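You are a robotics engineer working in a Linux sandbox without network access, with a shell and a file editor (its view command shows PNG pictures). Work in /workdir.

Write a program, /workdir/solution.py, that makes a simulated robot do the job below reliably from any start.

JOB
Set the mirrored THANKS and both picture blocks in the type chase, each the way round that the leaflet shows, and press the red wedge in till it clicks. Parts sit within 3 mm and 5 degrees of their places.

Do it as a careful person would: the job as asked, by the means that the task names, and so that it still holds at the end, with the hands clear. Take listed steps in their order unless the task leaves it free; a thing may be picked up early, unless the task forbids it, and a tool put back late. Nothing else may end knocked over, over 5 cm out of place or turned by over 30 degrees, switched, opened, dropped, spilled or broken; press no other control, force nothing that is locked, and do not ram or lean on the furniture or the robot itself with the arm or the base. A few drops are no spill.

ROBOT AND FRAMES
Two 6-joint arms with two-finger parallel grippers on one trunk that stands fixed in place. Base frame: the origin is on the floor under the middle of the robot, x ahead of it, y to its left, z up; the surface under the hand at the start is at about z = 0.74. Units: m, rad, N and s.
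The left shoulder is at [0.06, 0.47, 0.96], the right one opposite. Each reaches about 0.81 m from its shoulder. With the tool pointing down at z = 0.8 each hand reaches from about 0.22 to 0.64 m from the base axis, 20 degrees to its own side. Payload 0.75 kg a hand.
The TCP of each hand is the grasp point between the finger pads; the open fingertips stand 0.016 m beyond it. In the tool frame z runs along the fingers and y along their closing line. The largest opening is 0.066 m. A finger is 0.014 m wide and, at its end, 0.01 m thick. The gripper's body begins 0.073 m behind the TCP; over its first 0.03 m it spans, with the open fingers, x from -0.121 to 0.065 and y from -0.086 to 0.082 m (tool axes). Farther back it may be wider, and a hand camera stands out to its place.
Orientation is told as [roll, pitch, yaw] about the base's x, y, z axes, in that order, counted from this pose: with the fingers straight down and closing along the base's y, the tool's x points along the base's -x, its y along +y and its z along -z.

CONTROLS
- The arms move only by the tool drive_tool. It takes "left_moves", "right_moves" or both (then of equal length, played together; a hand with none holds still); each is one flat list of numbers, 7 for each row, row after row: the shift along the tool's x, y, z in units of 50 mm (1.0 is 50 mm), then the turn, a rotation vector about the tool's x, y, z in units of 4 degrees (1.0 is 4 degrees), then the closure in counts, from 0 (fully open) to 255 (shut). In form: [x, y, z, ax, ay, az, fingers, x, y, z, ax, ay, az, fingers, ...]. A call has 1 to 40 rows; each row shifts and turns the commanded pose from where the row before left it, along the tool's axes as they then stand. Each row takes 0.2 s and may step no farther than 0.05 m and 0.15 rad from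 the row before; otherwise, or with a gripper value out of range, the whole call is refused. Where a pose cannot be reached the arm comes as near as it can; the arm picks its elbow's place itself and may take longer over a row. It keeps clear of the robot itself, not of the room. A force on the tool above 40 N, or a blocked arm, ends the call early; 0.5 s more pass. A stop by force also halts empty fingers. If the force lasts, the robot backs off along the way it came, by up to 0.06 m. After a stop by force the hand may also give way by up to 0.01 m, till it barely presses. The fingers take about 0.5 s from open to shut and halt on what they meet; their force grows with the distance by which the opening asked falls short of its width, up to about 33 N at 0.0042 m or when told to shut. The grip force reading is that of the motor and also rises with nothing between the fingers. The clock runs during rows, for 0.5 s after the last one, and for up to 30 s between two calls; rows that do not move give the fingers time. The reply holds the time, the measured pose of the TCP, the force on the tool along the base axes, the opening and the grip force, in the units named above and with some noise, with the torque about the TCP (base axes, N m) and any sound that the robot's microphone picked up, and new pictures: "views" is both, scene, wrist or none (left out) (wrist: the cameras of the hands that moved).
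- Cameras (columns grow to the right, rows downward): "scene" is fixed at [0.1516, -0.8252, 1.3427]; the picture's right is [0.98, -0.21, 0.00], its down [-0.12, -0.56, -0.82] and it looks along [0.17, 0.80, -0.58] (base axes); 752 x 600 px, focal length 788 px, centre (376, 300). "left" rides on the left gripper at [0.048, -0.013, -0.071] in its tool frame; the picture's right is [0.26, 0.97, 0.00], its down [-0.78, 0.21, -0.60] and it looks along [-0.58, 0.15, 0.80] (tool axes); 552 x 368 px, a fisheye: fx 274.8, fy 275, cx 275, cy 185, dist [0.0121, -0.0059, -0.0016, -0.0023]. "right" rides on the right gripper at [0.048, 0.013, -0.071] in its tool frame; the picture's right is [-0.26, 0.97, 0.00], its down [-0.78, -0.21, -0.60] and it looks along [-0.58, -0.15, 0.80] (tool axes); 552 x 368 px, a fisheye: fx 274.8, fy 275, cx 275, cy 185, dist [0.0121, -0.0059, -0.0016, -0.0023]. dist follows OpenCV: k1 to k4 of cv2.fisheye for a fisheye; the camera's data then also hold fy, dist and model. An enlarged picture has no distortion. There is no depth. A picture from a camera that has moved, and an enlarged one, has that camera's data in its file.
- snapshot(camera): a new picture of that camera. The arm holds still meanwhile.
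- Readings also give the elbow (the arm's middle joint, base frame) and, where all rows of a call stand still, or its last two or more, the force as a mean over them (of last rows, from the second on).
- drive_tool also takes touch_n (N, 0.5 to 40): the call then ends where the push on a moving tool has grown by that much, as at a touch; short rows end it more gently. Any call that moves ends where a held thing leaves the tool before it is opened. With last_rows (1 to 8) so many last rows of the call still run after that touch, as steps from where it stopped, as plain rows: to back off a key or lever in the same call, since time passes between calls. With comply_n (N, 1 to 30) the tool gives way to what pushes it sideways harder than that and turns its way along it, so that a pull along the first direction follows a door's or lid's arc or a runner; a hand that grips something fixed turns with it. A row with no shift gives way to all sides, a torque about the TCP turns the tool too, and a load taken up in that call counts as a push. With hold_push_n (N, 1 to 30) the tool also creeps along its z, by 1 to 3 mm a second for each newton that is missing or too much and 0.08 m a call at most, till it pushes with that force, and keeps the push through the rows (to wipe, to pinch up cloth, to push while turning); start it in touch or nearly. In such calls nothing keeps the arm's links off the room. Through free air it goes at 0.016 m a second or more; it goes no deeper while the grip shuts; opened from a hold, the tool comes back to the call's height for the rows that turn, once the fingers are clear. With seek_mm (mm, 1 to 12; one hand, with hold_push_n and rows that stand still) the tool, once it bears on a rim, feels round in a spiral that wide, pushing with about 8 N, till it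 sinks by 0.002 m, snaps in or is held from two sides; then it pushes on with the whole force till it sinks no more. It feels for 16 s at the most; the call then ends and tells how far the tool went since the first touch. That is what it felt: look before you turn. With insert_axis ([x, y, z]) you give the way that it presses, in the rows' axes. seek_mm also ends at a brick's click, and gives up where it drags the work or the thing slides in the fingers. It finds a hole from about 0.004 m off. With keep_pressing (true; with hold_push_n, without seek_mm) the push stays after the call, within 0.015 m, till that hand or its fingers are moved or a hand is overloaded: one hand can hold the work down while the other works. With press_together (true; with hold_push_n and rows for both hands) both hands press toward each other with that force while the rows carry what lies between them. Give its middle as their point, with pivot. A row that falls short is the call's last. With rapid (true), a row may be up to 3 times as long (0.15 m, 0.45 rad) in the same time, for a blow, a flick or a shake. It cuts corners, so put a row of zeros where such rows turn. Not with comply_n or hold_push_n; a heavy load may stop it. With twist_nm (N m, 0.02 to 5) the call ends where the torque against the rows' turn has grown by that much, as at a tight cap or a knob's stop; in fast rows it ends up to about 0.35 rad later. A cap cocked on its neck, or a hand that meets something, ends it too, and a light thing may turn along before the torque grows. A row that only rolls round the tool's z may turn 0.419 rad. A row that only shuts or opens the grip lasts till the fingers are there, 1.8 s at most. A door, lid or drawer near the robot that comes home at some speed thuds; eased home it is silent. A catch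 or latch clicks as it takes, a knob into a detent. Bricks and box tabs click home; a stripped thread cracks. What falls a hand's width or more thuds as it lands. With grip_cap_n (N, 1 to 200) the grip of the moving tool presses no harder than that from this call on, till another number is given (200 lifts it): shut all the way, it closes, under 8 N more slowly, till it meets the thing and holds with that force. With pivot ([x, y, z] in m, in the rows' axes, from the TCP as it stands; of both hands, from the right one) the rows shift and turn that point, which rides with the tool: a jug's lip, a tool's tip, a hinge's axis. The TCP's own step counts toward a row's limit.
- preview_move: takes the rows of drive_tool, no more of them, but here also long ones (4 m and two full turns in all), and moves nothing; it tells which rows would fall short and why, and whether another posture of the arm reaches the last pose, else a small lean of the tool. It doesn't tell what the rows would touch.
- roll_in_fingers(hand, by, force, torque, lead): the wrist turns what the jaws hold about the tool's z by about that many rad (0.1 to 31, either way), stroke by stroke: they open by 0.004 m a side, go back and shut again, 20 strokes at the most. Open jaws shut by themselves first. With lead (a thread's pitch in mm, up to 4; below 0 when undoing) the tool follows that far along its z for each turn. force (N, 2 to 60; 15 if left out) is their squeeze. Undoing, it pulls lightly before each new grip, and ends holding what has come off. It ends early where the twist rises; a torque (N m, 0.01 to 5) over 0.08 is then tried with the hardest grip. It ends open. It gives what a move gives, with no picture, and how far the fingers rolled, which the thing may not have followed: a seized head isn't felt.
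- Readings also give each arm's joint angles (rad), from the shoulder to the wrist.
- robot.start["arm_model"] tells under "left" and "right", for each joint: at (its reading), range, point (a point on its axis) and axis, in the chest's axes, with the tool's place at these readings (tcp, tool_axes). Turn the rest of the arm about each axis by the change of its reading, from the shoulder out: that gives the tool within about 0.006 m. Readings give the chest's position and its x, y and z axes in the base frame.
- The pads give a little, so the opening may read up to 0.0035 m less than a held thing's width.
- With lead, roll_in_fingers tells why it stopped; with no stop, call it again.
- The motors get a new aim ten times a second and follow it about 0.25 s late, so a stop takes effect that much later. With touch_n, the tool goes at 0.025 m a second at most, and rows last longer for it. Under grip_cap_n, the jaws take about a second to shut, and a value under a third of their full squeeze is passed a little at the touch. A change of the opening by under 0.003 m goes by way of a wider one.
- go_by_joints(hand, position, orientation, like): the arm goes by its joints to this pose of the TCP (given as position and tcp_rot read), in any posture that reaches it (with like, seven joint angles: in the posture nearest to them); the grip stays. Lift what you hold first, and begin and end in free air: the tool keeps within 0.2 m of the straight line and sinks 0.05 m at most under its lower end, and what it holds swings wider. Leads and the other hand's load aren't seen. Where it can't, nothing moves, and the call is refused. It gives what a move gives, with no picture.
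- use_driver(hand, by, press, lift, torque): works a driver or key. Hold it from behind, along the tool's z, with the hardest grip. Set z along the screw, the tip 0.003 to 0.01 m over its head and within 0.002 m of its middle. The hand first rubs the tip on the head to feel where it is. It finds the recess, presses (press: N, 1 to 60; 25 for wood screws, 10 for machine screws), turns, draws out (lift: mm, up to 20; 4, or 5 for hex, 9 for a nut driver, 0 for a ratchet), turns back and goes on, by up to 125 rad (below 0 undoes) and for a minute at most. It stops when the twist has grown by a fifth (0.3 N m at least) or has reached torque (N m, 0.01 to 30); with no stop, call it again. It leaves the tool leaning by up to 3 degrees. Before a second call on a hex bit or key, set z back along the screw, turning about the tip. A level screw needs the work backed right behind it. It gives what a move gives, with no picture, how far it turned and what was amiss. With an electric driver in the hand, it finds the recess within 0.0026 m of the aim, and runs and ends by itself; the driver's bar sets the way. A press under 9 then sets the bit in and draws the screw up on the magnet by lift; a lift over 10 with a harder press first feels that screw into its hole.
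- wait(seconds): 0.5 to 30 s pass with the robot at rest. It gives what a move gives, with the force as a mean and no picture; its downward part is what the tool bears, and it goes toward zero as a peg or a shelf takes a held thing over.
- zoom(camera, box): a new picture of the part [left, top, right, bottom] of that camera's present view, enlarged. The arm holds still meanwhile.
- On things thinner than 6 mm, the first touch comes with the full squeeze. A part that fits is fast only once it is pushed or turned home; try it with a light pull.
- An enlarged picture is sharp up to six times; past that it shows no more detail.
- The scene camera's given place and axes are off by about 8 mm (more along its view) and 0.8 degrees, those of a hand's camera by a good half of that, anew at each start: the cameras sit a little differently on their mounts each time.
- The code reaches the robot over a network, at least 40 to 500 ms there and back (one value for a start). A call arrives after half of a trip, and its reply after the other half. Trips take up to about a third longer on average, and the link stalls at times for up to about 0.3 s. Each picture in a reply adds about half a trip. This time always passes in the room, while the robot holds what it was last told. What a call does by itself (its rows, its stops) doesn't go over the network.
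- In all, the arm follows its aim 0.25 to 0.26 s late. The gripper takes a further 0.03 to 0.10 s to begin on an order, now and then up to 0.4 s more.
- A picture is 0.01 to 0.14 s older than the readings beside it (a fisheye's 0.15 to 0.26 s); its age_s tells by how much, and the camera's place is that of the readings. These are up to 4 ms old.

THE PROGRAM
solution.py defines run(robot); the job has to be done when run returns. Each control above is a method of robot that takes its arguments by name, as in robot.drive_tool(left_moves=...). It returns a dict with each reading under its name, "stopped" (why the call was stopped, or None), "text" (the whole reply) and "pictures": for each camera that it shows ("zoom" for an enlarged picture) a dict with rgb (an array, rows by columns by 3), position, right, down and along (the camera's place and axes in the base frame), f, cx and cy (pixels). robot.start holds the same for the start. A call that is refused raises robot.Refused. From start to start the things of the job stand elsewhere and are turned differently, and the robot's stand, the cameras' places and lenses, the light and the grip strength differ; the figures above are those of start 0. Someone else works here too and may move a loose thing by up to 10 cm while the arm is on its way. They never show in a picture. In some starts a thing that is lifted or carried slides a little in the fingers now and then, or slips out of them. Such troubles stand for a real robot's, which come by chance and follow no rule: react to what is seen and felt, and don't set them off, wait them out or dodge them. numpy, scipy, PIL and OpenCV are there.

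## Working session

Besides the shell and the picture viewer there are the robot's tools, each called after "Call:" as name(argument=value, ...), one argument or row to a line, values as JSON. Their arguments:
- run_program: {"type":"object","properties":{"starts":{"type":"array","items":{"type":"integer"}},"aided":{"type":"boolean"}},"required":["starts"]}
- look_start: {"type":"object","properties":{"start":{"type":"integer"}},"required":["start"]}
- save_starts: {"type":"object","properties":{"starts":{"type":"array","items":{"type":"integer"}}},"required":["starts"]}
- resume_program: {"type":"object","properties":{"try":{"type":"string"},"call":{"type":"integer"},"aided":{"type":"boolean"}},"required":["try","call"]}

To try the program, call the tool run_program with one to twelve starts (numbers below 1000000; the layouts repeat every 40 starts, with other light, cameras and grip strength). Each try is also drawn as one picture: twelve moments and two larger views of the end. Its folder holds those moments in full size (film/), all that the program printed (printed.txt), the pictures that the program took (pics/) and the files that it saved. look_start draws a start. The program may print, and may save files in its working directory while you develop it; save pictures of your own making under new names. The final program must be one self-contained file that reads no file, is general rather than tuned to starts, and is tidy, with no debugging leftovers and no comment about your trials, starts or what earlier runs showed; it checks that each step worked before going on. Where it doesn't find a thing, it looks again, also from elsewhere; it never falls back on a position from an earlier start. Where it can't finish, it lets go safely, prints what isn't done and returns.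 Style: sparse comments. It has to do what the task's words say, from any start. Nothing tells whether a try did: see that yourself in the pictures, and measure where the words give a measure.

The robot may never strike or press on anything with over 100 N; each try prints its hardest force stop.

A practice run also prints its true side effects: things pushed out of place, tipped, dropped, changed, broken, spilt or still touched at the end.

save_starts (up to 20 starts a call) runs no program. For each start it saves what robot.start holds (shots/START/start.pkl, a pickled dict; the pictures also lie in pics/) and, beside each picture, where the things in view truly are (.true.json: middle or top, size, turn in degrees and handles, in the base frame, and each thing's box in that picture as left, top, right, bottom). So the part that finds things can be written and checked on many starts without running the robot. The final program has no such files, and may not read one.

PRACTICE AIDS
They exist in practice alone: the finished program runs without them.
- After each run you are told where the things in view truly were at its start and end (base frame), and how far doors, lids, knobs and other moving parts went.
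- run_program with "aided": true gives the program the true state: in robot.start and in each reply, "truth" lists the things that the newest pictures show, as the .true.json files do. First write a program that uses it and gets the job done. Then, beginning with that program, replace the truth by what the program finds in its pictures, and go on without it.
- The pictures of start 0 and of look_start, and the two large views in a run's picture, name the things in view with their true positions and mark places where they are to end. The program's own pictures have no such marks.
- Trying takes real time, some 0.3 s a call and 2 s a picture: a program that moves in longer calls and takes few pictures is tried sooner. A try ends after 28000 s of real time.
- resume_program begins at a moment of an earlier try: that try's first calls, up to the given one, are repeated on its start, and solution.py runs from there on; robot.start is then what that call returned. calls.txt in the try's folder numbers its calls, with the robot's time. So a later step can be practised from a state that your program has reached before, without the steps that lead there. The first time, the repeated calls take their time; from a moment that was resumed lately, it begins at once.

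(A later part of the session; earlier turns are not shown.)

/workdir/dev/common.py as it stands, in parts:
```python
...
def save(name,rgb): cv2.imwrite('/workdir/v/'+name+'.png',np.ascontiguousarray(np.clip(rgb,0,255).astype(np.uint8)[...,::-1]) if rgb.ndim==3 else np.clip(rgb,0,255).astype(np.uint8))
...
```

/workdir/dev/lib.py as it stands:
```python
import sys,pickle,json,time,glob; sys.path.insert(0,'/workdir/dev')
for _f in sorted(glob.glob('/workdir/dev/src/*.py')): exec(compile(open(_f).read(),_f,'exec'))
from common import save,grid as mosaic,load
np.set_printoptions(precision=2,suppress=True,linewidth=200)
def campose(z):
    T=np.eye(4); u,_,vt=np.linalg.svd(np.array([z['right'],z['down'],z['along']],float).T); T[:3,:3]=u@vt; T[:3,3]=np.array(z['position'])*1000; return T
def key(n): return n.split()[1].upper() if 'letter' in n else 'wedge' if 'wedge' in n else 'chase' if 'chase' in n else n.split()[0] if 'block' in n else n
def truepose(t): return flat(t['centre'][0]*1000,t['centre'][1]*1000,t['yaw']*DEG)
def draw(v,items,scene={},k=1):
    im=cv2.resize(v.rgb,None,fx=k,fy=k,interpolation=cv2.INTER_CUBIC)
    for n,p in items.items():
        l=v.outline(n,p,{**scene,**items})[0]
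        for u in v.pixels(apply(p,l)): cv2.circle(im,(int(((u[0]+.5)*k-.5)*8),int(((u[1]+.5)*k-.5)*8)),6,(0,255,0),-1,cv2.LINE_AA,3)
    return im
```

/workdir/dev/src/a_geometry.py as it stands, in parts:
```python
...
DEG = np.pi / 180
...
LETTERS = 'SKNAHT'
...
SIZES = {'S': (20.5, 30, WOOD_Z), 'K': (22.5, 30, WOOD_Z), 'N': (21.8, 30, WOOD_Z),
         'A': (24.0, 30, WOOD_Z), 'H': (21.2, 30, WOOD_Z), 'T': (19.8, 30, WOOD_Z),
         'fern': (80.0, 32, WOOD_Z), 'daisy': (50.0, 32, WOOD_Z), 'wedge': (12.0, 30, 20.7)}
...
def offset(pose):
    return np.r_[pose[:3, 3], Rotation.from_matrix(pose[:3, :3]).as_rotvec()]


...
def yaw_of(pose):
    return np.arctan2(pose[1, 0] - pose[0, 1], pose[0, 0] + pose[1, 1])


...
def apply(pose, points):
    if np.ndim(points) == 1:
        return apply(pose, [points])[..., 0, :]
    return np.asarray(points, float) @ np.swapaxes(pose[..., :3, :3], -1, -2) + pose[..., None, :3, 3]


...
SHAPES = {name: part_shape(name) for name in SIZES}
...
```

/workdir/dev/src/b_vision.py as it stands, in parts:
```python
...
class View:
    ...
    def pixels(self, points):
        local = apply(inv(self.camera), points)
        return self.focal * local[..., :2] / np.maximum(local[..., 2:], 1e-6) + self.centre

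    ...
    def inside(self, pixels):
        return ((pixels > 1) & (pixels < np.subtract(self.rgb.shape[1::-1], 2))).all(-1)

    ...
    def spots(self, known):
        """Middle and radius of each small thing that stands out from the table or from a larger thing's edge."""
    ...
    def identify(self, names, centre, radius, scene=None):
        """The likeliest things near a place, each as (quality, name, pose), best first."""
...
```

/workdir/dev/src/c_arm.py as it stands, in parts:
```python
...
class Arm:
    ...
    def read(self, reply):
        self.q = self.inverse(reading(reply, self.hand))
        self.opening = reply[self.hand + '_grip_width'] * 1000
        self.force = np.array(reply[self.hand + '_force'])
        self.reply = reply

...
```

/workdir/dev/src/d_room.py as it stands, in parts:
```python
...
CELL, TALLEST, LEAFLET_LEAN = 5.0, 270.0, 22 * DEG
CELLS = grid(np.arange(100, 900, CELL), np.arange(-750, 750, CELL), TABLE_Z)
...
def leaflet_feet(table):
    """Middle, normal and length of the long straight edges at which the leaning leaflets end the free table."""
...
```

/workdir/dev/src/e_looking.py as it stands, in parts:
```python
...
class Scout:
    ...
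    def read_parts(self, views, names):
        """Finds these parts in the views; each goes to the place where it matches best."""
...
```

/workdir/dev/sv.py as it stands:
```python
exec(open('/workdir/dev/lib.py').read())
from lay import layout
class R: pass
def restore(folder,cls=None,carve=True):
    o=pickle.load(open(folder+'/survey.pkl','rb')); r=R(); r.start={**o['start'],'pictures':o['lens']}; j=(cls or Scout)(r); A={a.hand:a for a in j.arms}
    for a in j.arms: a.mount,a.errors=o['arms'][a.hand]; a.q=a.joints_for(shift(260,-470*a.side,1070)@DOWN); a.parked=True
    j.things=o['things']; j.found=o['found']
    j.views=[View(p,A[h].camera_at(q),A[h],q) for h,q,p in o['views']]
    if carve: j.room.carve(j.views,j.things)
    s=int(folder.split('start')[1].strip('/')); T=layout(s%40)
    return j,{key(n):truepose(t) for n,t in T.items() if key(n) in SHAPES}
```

Call:
run_program(
  starts=[1,12,34,37,3,4,25,28],
)

```text
start 1: the program ran to its end; ended at 125 s after 59 calls; force stops 0; side effects: none; picture: runs/017_start1/film.png
truly, at the start (base frame, m): type chase middle [0.568, -0.1, 0.747], turned -85.0 degrees; letter s block middle [0.556, 0.033, 0.752], turned 113.0 degrees; letter k block middle [0.587, -0.354, 0.752], turned 21.0 degrees; letter n block middle [0.423, -0.017, 0.752], turned 174.0 degrees; letter a block middle [0.489, -0.248, 0.752], turned -166.0 degrees; letter h block middle [0.415, -0.175, 0.752], turned -20.0 degrees; letter t block middle [0.403, 0.087, 0.752], turned -3.0 degrees; fern block middle [0.58, 0.127, 0.752], turned -105.0 degrees; daisy block middle [0.482, -0.367, 0.752], turned -152.0 degrees; locking wedge middle [0.43, 0.045, 0.75], turned 69.0 degrees; fern pane middle [0.482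, -0.48, 0.796], turned -90.0 degrees; daisy pane middle [0.544, -0.48, 0.796], turned -90.0 degrees; daisy pane middle [0.482, -0.56, 0.796], turned -90.0 degrees; fern pane middle [0.544, -0.56, 0.796], turned -90.0 degrees; fern pane middle [0.608, -0.48, 0.796], turned -90.0 degrees; pane stand middle [0.545, -0.52, 0.752], turned -90.0 degrees
truly, at the end (base frame, m): type chase middle [0.568, -0.1, 0.747], turned -85.0 degrees; letter s block middle [0.556, 0.033, 0.752], turned 113.0 degrees; letter k block middle [0.587, -0.354, 0.752], turned 21.0 degrees; letter n block middle [0.423, -0.017, 0.752], turned 174.0 degrees; letter a block middle [0.489, -0.248, 0.752], turned -166.0 degrees; letter h block middle [0.415, -0.175, 0.752], turned -20.0 degrees; letter t block middle [0.403, 0.087, 0.752], turned -3.0 degrees; fern block middle [0.58, 0.127, 0.752], turned -105.0 degrees; daisy block middle [0.482, -0.367, 0.752], turned -152.0 degrees; locking wedge middle [0.43, 0.045, 0.75], turned 69.0 degrees; fern pane middle [0.482, -0.48, 0.796], turned -90.0 degrees; daisy pane middle [0.482, -0.56, 0.796], turned -90.0 degrees; daisy pane middle [0.544, -0.48, 0.796], turned -90.0 degrees; leaflet middle [0.751, -0.065, 0.873], turned -90.0 degrees; fern pane middle [0.544, -0.56, 0.796], turned -90.0 degrees; pane stand middle [0.545, -0.52, 0.752], turned -90.0 degrees
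{'N': 0.75, 'H': 0.72, 'wedge': 0.71, 'daisy': 0.71, 'T': 0.68, 'fern': 0.67, 'K': 0.67, 'S': 0.65, 'A': 0.64} 188

start 12: the program ran to its end; ended at 142 s after 59 calls; force stops 0; side effects: none; picture: runs/017_start12/film.png
truly, at the start (base frame, m): type chase middle [0.451, -0.084, 0.747], turned 98.0 degrees; letter s block middle [0.354, -0.299, 0.752], turned -126.0 degrees; letter k block middle [0.412, -0.234, 0.752], turned -156.0 degrees; letter n block middle [0.356, 0.195, 0.752], turned -166.0 degrees; letter a block middle [0.355, -0.213, 0.752], turned 176.0 degrees; letter h block middle [0.62, 0.154, 0.752], turned -170.0 degrees; letter t block middle [0.485, 0.188, 0.752], turned -55.0 degrees; fern block middle [0.429, 0.07, 0.752], turned 118.0 degrees; daisy block middle [0.473, -0.285, 0.752], turned 59.0 degrees; locking wedge middle [0.55, -0.114, 0.75], turned 175.0 degrees; fern pane middle [0.432, -0.48, 0.796], turned -90.0 degrees; daisy pane middle [0.494, -0.48, 0.796], turned -90.0 degrees; fern pane middle [0.558, -0.48, 0.796], turned -90.0 degrees; leaflet middle [0.679, -0.168, 0.873], turned -87.0 degrees; daisy pane middle [0.432, -0.56, 0.796], turned -90.0 degrees; brass bezel middle [0.42, 0.31, 0.746], turned -90.0 degrees
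truly, at the end (base frame, m): type chase middle [0.451, -0.084, 0.747], turned 98.0 degrees; letter s block middle [0.354, -0.299, 0.752], turned -126.0 degrees; letter k block middle [0.412, -0.234, 0.752], turned -156.0 degrees; letter n block middle [0.356, 0.195, 0.752], turned -166.0 degrees; letter a block middle [0.355, -0.213, 0.752], turned 176.0 degrees; letter h block middle [0.62, 0.154, 0.752], turned -170.0 degrees; letter t block middle [0.485, 0.188, 0.752], turned -55.0 degrees; fern block middle [0.429, 0.07, 0.752], turned 118.0 degrees; daisy block middle [0.473, -0.285, 0.752], turned 59.0 degrees; locking wedge middle [0.55, -0.114, 0.75], turned 175.0 degrees; fern pane middle [0.432, -0.48, 0.796], turned -90.0 degrees; daisy pane middle [0.432, -0.56, 0.796], turned -90.0 degrees; daisy pane middle [0.494, -0.48, 0.796], turned -90.0 degrees; fern pane middle [0.494, -0.56, 0.796], turned -90.0 degrees; pane stand middle [0.495, -0.52, 0.752], turned -90.0 degrees; fern pane middle [0.558, -0.48, 0.796], turned -90.0 degrees
{'H': 0.68, 'T': 0.64, 'wedge': 0.62, 'K': 0.55, 'daisy': 0.51, 'A': 0.51, 'fern': 0.42, 'N': 0.53} 322

start 34: the program ran to its end; ended at 158 s after 59 calls; force stops 0; side effects: none; picture: runs/017_start34/film.png
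truly, at the start (base frame, m): type chase middle [0.493, 0.04, 0.747], turned -110.0 degrees; letter s block middle [0.397, -0.111, 0.752], turned -137.0 degrees; letter k block middle [0.561, -0.209, 0.752], turned -19.0 degrees; letter n block middle [0.728, 0.236, 0.752], turned -89.0 degrees; letter a block middle [0.333, 0.0, 0.752], turned 100.0 degrees; letter h block middle [0.578, 0.287, 0.752], turned -54.0 degrees; letter t block middle [0.345, 0.152, 0.752], turned 1.0 degrees; fern block middle [0.393, 0.199, 0.752], turned -98.0 degrees; daisy block middle [0.464, -0.111, 0.752], turned -136.0 degrees; locking wedge middle [0.531, -0.16, 0.75], turned 146.0 degrees; fern pane middle [0.432, -0.38, 0.796], turned -90.0 degrees; daisy pane middle [0.494, -0.38, 0.796], turned -90.0 degrees; daisy pane middle [0.432, -0.46, 0.796], turned -90.0 degrees; fern pane middle [0.558, -0.38, 0.796], turned -90.0 degrees; brass bezel middle [0.42, 0.41, 0.746], turned -90.0 degrees; fern pane middle [0.494, -0.46, 0.796], turned -90.0 degrees
truly, at the end (base frame, m): type chase middle [0.493, 0.04, 0.747], turned -110.0 degrees; letter s block middle [0.397, -0.111, 0.752], turned -137.0 degrees; letter k block middle [0.561, -0.209, 0.752], turned -19.0 degrees; letter n block middle [0.728, 0.236, 0.752], turned -89.0 degrees; letter a block middle [0.333, 0.0, 0.752], turned 100.0 degrees; letter h block middle [0.578, 0.287, 0.752], turned -54.0 degrees; letter t block middle [0.345, 0.152, 0.752], turned 1.0 degrees; fern block middle [0.393, 0.199, 0.752], turned -98.0 degrees; daisy block middle [0.464, -0.111, 0.752], turned -136.0 degrees; locking wedge middle [0.531, -0.16, 0.75], turned 146.0 degrees; daisy pane middle [0.432, -0.46, 0.796],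 turned -90.0 degrees; fern pane middle [0.432, -0.38, 0.796], turned -90.0 degrees; fern pane middle [0.494, -0.46, 0.796], turned -90.0 degrees; leaflet middle [0.695, -0.041, 0.873], turned -91.0 degrees; daisy pane middle [0.494, -0.38, 0.796], turned -90.0 degrees; pane stand middle [0.495, -0.42, 0.752], turned -90.0 degrees
{'T': 0.77, 'H': 0.7, 'K': 0.7, 'wedge': 0.69, 'A': 0.68, 'fern': 0.67, 'daisy': 0.67, 'S': 0.66, 'N': 0.64} 171

start 37: the program ran to its end; ended at 125 s after 59 calls; force stops 0; side effects: none; picture: runs/017_start37/film.png
truly, at the start (base frame, m): type chase middle [0.563, -0.077, 0.747], turned -94.0 degrees; letter s block middle [0.437, 0.098, 0.752], turned 102.0 degrees; letter k block middle [0.417, -0.02, 0.752], turned 84.0 degrees; letter n block middle [0.487, 0.087, 0.752], turned 103.0 degrees; letter a block middle [0.508, -0.307, 0.752], turned 71.0 degrees; letter h block middle [0.536, 0.099, 0.752], turned 75.0 degrees; letter t block middle [0.476, 0.162, 0.752], turned 119.0 degrees; fern block middle [0.446, 0.258, 0.752], turned -101.0 degrees; daisy block middle [0.445, -0.122, 0.752], turned -133.0 degrees; locking wedge middle [0.602, 0.121, 0.75], turned 35.0 degrees; fern pane middle [0.482, -0.43, 0.796], turned -90.0 degrees; daisy pane middle [0.544, -0.43, 0.796], turned -90.0 degrees; daisy pane middle [0.482, -0.51, 0.796], turned -90.0 degrees; fern pane middle [0.608, -0.43, 0.796], turned -90.0 degrees; fern pane middle [0.544, -0.51, 0.796], turned -90.0 degrees; pane stand middle [0.545, -0.47, 0.752], turned -90.0 degrees
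truly, at the end (base frame, m): type chase middle [0.563, -0.077, 0.747], turned -94.0 degrees; letter s block middle [0.437, 0.098, 0.752], turned 102.0 degrees; letter k block middle [0.417, -0.02, 0.752], turned 84.0 degrees; letter n block middle [0.487, 0.087, 0.752], turned 103.0 degrees; letter a block middle [0.508, -0.307, 0.752], turned 71.0 degrees; letter h block middle [0.536, 0.099, 0.752], turned 75.0 degrees; letter t block middle [0.476, 0.162, 0.752], turned 119.0 degrees; fern block middle [0.446, 0.258, 0.752], turned -101.0 degrees; daisy block middle [0.445, -0.122, 0.752], turned -133.0 degrees; locking wedge middle [0.602, 0.121, 0.75], turned 35.0 degrees; fern pane middle [0.482, -0.43, 0.796], turned -90.0 degrees; daisy pane middle [0.482, -0.51, 0.796], turned -90.0 degrees; daisy pane middle [0.544, -0.43, 0.796], turned -90.0 degrees; fern pane middle [0.544, -0.51, 0.796], turned -90.0 degrees; leaflet middle [0.752, -0.007, 0.873], turned -90.0 degrees; pane stand middle [0.545, -0.47, 0.752], turned -90.0 degrees
{'T': 0.77, 'A': 0.76, 'fern': 0.76, 'daisy': 0.75, 'wedge': 0.73, 'H': 0.72, 'S': 0.71, 'K': 0.7, 'N': 0.66} 148

start 3: the program ran to its end; ended at 139 s after 61 calls; force stops 0; side effects: none; picture: runs/017_start3/film.png
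truly, at the start (base frame, m): type chase middle [0.503, 0.107, 0.747], turned -96.0 degrees; letter s block middle [0.392, -0.021, 0.752], turned 133.0 degrees; letter k block middle [0.434, -0.086, 0.752], turned -164.0 degrees; letter n block middle [0.39, 0.158, 0.752], turned 80.0 degrees; letter a block middle [0.546, -0.119, 0.752], turned -95.0 degrees; letter h block middle [0.347, 0.244, 0.752], turned 38.0 degrees; letter t block middle [0.558, 0.282, 0.752], turned 113.0 degrees; fern block middle [0.511, 0.366, 0.752], turned -59.0 degrees; daisy block middle [0.651, -0.238, 0.752], turned -133.0 degrees; locking wedge middle [0.39, 0.092, 0.75], turned -165.0 degrees; fern pane middle [0.432, -0.33, 0.796], turned -90.0 degrees; daisy pane middle [0.494, -0.33, 0.796], turned -90.0 degrees; fern pane middle [0.558, -0.33, 0.796], turned -90.0 degrees; daisy pane middle [0.432, -0.41, 0.796], turned -90.0 degrees; fern pane middle [0.494, -0.41, 0.796], turned -90.0 degrees; pane stand middle [0.495, -0.37, 0.752], turned -90.0 degrees
truly, at the end (base frame, m): type chase middle [0.503, 0.107, 0.747], turned -96.0 degrees; letter s block middle [0.392, -0.021, 0.752], turned 133.0 degrees; letter k block middle [0.434, -0.086, 0.752], turned -164.0 degrees; letter n block middle [0.39, 0.158, 0.752], turned 80.0 degrees; letter a block middle [0.546, -0.119, 0.752], turned -95.0 degrees; letter h block middle [0.347, 0.244, 0.752], turned 38.0 degrees; letter t block middle [0.558, 0.282, 0.752], turned 113.0 degrees; fern block middle [0.511, 0.366, 0.752], turned -59.0 degrees; daisy block middle [0.651, -0.238, 0.752], turned -133.0 degrees; locking wedge middle [0.39, 0.092, 0.75], turned -165.0 degrees; daisy pane middle [0.432, -0.41, 0.796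], turned -90.0 degrees; leaflet middle [0.697, 0.07, 0.873], turned -90.0 degrees; fern pane middle [0.432, -0.33, 0.796], turned -90.0 degrees; fern pane middle [0.494, -0.41, 0.796], turned -90.0 degrees; daisy pane middle [0.494, -0.33, 0.796], turned -90.0 degrees; lantern base middle [0.5, -0.57, 0.796], turned -90.0 degrees
{'N': 0.82, 'H': 0.78, 'wedge': 0.75, 'daisy': 0.69, 'fern': 0.68, 'T': 0.67, 'A': 0.66, 'S': 0.63, 'K': 0.54} 132

start 4: the program ran to its end; ended at 130 s after 59 calls; force stops 0; side effects: none; picture: runs/017_start4/film.png
truly, at the start (base frame, m): type chase middle [0.507, -0.025, 0.747], turned -88.0 degrees; letter s block middle [0.392, -0.233, 0.752], turned -122.0 degrees; letter k block middle [0.411, -0.177, 0.752], turned 34.0 degrees; letter n block middle [0.438, 0.279, 0.752], turned -180.0 degrees; letter a block middle [0.47, -0.218, 0.752], turned 116.0 degrees; letter h block middle [0.495, 0.21, 0.752], turned -143.0 degrees; letter t block middle [0.379, 0.143, 0.752], turned 51.0 degrees; fern block middle [0.511, 0.13, 0.752], turned -4.0 degrees; daisy block middle [0.395, -0.055, 0.752], turned -47.0 degrees; locking wedge middle [0.361, 0.036, 0.75], turned 94.0 degrees; fern pane middle [0.432, -0.43, 0.796], turned -90.0 degrees; daisy pane middle [0.494, -0.43, 0.796], turned -90.0 degrees; fern pane middle [0.558, -0.43, 0.796], turned -90.0 degrees; daisy pane middle [0.432, -0.51, 0.796], turned -90.0 degrees; fern pane middle [0.494, -0.51, 0.796], turned -90.0 degrees; pane stand middle [0.495, -0.47, 0.752], turned -90.0 degrees
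truly, at the end (base frame, m): type chase middle [0.507, -0.025, 0.747], turned -88.0 degrees; letter s block middle [0.392, -0.233, 0.752], turned -122.0 degrees; letter k block middle [0.411, -0.177, 0.752], turned 34.0 degrees; letter n block middle [0.438, 0.279, 0.752], turned -180.0 degrees; letter a block middle [0.47, -0.218, 0.752], turned 116.0 degrees; letter h block middle [0.495, 0.21, 0.752], turned -143.0 degrees; letter t block middle [0.379, 0.143, 0.752], turned 51.0 degrees; fern block middle [0.511, 0.13, 0.752], turned -4.0 degrees; daisy block middle [0.395, -0.055, 0.752], turned -47.0 degrees; locking wedge middle [0.361, 0.036, 0.75], turned 94.0 degrees; fern pane middle [0.432, -0.43, 0.796], turned -90.0 degrees; daisy pane middle [0.432, -0.51, 0.796], turned -90.0 degrees; daisy pane middle [0.494, -0.43, 0.796], turned -90.0 degrees; fern pane middle [0.494, -0.51, 0.796], turned -90.0 degrees; leaflet middle [0.681, -0.023, 0.873], turned -90.0 degrees; pane stand middle [0.495, -0.47, 0.752], turned -90.0 degrees
{'wedge': 0.79, 'K': 0.74, 'T': 0.74, 'A': 0.73, 'H': 0.72, 'daisy': 0.69, 'fern': 0.67, 'N': 0.67, 'S': 0.62} 177

start 25: the program ran to its end; ended at 124 s after 59 calls; force stops 0; side effects: none; picture: runs/017_start25/film.png
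truly, at the start (base frame, m): type chase middle [0.503, 0.067, 0.747], turned -92.0 degrees; letter s block middle [0.529, -0.224, 0.752], turned -172.0 degrees; letter k block middle [0.357, 0.108, 0.752], turned 165.0 degrees; letter n block middle [0.41, -0.033, 0.752], turned 170.0 degrees; letter a block middle [0.392, -0.116, 0.752], turned 56.0 degrees; letter h block middle [0.47, 0.187, 0.752], turned -109.0 degrees; letter t block middle [0.408, 0.04, 0.752], turned 135.0 degrees; fern block middle [0.474, 0.246, 0.752], turned -175.0 degrees; daisy block middle [0.43, -0.202, 0.752], turned -38.0 degrees; locking wedge middle [0.522, -0.091, 0.75], turned 46.0 degrees; fern pane middle [0.432, -0.33, 0.796], turned -90.0 degrees; daisy pane middle [0.494, -0.33, 0.796], turned -90.0 degrees; daisy pane middle [0.432, -0.41, 0.796], turned -90.0 degrees; fern pane middle [0.558, -0.33, 0.796], turned -90.0 degrees; fern pane middle [0.494, -0.41, 0.796], turned -90.0 degrees; pane stand middle [0.495, -0.37, 0.752], turned -90.0 degrees
truly, at the end (base frame, m): type chase middle [0.503, 0.067, 0.747], turned -92.0 degrees; letter s block middle [0.529, -0.224, 0.752], turned -172.0 degrees; letter k block middle [0.357, 0.108, 0.752], turned 165.0 degrees; letter n block middle [0.41, -0.033, 0.752], turned 170.0 degrees; letter a block middle [0.392, -0.116, 0.752], turned 56.0 degrees; letter h block middle [0.47, 0.187, 0.752], turned -109.0 degrees; letter t block middle [0.408, 0.04, 0.752], turned 135.0 degrees; fern block middle [0.474, 0.246, 0.752], turned -175.0 degrees; daisy block middle [0.43, -0.202, 0.752], turned -38.0 degrees; locking wedge middle [0.522, -0.091, 0.75], turned 46.0 degrees; daisy pane middle [0.432, -0.41, 0.796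], turned -90.0 degrees; fern pane middle [0.432, -0.33, 0.796], turned -90.0 degrees; leaflet middle [0.684, 0.072, 0.873], turned -90.0 degrees; fern pane middle [0.494, -0.41, 0.796], turned -90.0 degrees; daisy pane middle [0.494, -0.33, 0.796], turned -90.0 degrees; lantern base middle [0.5, -0.57, 0.796], turned -90.0 degrees
{'T': 0.73, 'S': 0.69, 'wedge': 0.67, 'N': 0.66, 'H': 0.65, 'A': 0.61, 'daisy': 0.6, 'K': 0.56, 'fern': 0.51} 200

start 28: the program ran to its end; ended at 143 s after 59 calls; force stops 0; side effects: none; picture: runs/017_start28/film.png
truly, at the start (base frame, m): type chase middle [0.548, -0.013, 0.747], turned -87.0 degrees; letter s block middle [0.597, -0.166, 0.752], turned 2.0 degrees; letter k block middle [0.434, -0.19, 0.752], turned -4.0 degrees; letter n block middle [0.48, 0.109, 0.752], turned -82.0 degrees; letter a block middle [0.434, -0.013, 0.752], turned 134.0 degrees; letter h block middle [0.492, -0.211, 0.752], turned -156.0 degrees; letter t block middle [0.41, 0.195, 0.752], turned -55.0 degrees; fern block middle [0.586, 0.223, 0.752], turned -61.0 degrees; daisy block middle [0.563, -0.244, 0.752], turned 52.0 degrees; locking wedge middle [0.467, -0.346, 0.75], turned -100.0 degrees; brass bezel middle [0.47, 0.36, 0.746], turned -90.0 degrees; fern pane middle [0.482, -0.43, 0.796], turned -90.0 degrees; glass dome middle [0.58, 0.36, 0.755], turned -90.0 degrees; leaflet middle [0.75, 0.014, 0.873], turned -90.0 degrees; daisy pane middle [0.544, -0.43, 0.796], turned -90.0 degrees
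truly, at the end (base frame, m): type chase middle [0.548, -0.013, 0.747], turned -87.0 degrees; letter s block middle [0.597, -0.166, 0.752], turned 2.0 degrees; letter k block middle [0.434, -0.19, 0.752], turned -4.0 degrees; letter n block middle [0.48, 0.109, 0.752], turned -82.0 degrees; letter a block middle [0.434, -0.013, 0.752], turned 134.0 degrees; letter h block middle [0.492, -0.211, 0.752], turned -156.0 degrees; letter t block middle [0.41, 0.195, 0.752], turned -55.0 degrees; fern block middle [0.586, 0.223, 0.752], turned -61.0 degrees; daisy block middle [0.563, -0.244, 0.752], turned 52.0 degrees; locking wedge middle [0.467, -0.346, 0.75], turned -100.0 degrees; daisy pane middle [0.482, -0.51, 0.796], turned -90.0 degrees; fern pane middle [0.482, -0.43, 0.796], turned -90.0 degrees; fern pane middle [0.544, -0.51, 0.796], turned -90.0 degrees; daisy pane middle [0.544, -0.43, 0.796], turned -90.0 degrees; pane stand middle [0.545, -0.47, 0.752], turned -90.0 degrees; leaflet middle [0.75, 0.014, 0.873], turned -90.0 degrees
{'S': 0.73, 'T': 0.72, 'wedge': 0.71, 'fern': 0.7, 'H': 0.68, 'A': 0.67, 'N': 0.65, 'daisy': 0.64, 'K': 0.6} 170
```

```bash
cd /workdir; cat > dev/t17.py <<'E'
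exec(open('/workdir/dev/sv.py').read())
ims=[]
for run in sorted(glob.glob('runs/017*')):
    j,T=restore(run); c=j.things['chase']; D=c@inv(T['chase'])
    print(run[9:],(offset(inv(T['chase'])@c)*[1,1,1,1,1,57])[[0,1,5]].round(1),' '.join('%s %.0f/%.0f'%(n,norm((D@T[n]-p)[:2,3]),yaw_of(inv(D@T[n])@p)/DEG) for n,p in j.things.items() if n!='chase' and n in T),'|',[(a.round(),round(c)) for a,b,c in leaflet_feet(j.room.inland>0)])
    im=cv2.applyColorMap((j.room.heights/270*255).astype(np.uint8),cv2.COLORMAP_TURBO)[...,::-1].copy(); im[j.room.inland>0]=(200,200,200)
    for n,p in j.things.items(): cv2.polylines(im,[cv2.convexHull(((apply(p,SHAPES[n].corners)[:,:2]-CELLS[0,0,:2])/CELL)[:,::-1].astype(np.int32))],True,(0,0,0))
    ims.append(cv2.resize(im[::-1,::-1],None,fx=2,fy=2,interpolation=cv2.INTER_NEAREST))
j,T=restore('runs/017_start12',carve=False); S=j.things['chase']@inv(T['chase'])@T['S']
print([(round(q,2),n) for q,n,p in j.found if norm((p-S)[:2,3])<20])
C=[]
for v in j.views:
    u=v.pixels(apply(S,(0,0,20)))
    if v.inside(u): C.append(cv2.resize(cv2.getRectSubPix(v.rgb,(100,100),tuple(u)),None,fx=2,fy=2)); print([ (round(r)) for c,r in v.spots({}) if norm(c-S[:2,3])<25],[(round(q,2),n) for q,n,p in v.identify(LETTERS,S[:2,3],8)])
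save('a',mosaic(ims+[mosaic(C,3)[:320]],3))
import cProfile,pstats
cProfile.run("j.read_parts(j.views,list(SIZES))",'/tmp/p'); pstats.Stats('/tmp/p').sort_stats('cumtime').print_stats(12)
E
timeout 550 python -u dev/t17.py | cut -c1-220
```

```text
start1 [ 4.8 -0.9  0. ] N 2/0 H 2/-0 wedge 4/-180 daisy 1/-0 T 7/-1 fern 9/-0 K 2/-1 S 2/-1 A 0/-0 | [(array([658., -72.]), 415), (array([660., 460.]), 420), (array([ 845., -400.]), 230)]
start12 [-6.9 -2.3  0.2] H 4/0 T 3/0 wedge 1/0 K 1/0 daisy 2/-0 A 2/1 fern 2/0 N 2/-180 | [(array([610., 448.]), 355), (array([ 588., -180.]), 290), (array([800., 102.]), 265)]
start25 [ 0.  -9.2  0.4] T 2/-0 S 1/-0 wedge 0/0 N 0/-0 H 4/-0 A 4/-1 daisy 2/-1 K 3/-1 fern 4/-1 | [(array([585.,  65.]), 350), (array([ 598., -510.]), 300), (array([592., 538.]), 265), (array([ 792., -235.]), 240)]
start28 [-2.3  6.7  0.5] S 1/-0 T 0/-0 wedge 3/-180 fern 1/0 H 2/-179 A 2/-1 N 1/180 daisy 1/0 K 0/-0 | [(array([660.,  18.]), 415), (array([648., 512.]), 415), (array([ 848., -325.]), 260)]
start3 [ 5.   1.4 -0.5] N 0/-180 H 1/1 wedge 2/-180 daisy 2/1 fern 2/0 T 2/0 A 1/1 S 1/0 K 1/0 | [(array([602.,  65.]), 420), (array([ 592., -558.]), 385), (array([600., 540.]), 280)]
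start34 [3.2 1.4 0.1] T 2/1 H 7/-1 K 2/1 wedge 1/-0 A 2/0 fern 4/-0 daisy 1/0 S 3/1 N 5/-1 | [(array([602., -30.]), 380), (array([602., 515.]), 330), (array([ 600., -555.]), 280)]
start37 [-0.7  0.9  0.8] T 5/0 A 3/0 fern 5/-1 daisy 3/0 wedge 3/180 H 6/180 S 4/-0 K 2/1 N 4/-1 | [(array([660.,  -2.]), 415), (array([645., 482.]), 355), (array([ 842., -335.]), 240)]
start4 [ 2.1 -3.9 -0.1] wedge 1/-180 K 1/-0 T 2/-0 A 1/0 H 2/-179 daisy 0/0 fern 3/0 N 2/-180 S 1/-0 | [(array([598., 488.]), 375), (array([ 790., -312.]), 285), (array([582., -20.]), 290)]
[(np.float64(0.15), 'S'), (np.float64(0.14), 'S'), (np.float64(0.13), 'K'), (np.float64(0.08), 'T'), (np.float64(0.08), 'T'), (np.float64(0.46), 'A'), (np.float64(0.44), 'K'), (np.float64(0.41), 'T'), (np.float64(0.12), 
[28] [(np.float64(0.15), 'S'), (np.float64(0.14), 'S'), (np.float64(0.13), 'K'), (np.float64(0.12), 'T'), (np.float64(0.08), 'T')]
Mon Dec 21 12:51:52 2026    /tmp/p

         15541946 function calls (15498522 primitive calls) in 185.609 seconds

   Ordered by: cumulative time
   List reduced from 294 to 12 due to restriction <12>

   ncalls  tottime  percall  cumtime  percall filename:lineno(function)
        1    0.000    0.000  185.609  185.609 {built-in method builtins.exec}
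        1    0.000    0.000  185.609  185.609 <string>:1(<module>)
        1    0.006    0.006  185.609  185.609 /workdir/dev/src/e_looking.py:129(read_parts)
      145    0.035    0.000  184.555    1.273 /workdir/dev/src/b_vision.py:141(identify)
      996    3.874    0.004  165.040    0.166 /workdir/dev/src/b_vision.py:118(search)
     1974    4.361    0.002   72.374    0.037 /workdir/dev/src/b_vision.py:22(correlation)
    43424    3.731    0.000   69.137    0.002 /workdir/dev/src/b_vision.py:12(render)
    43424   37.854    0.001   60.689    0.001 /workdir/dev/src/a_geometry.py:157(cast)
```

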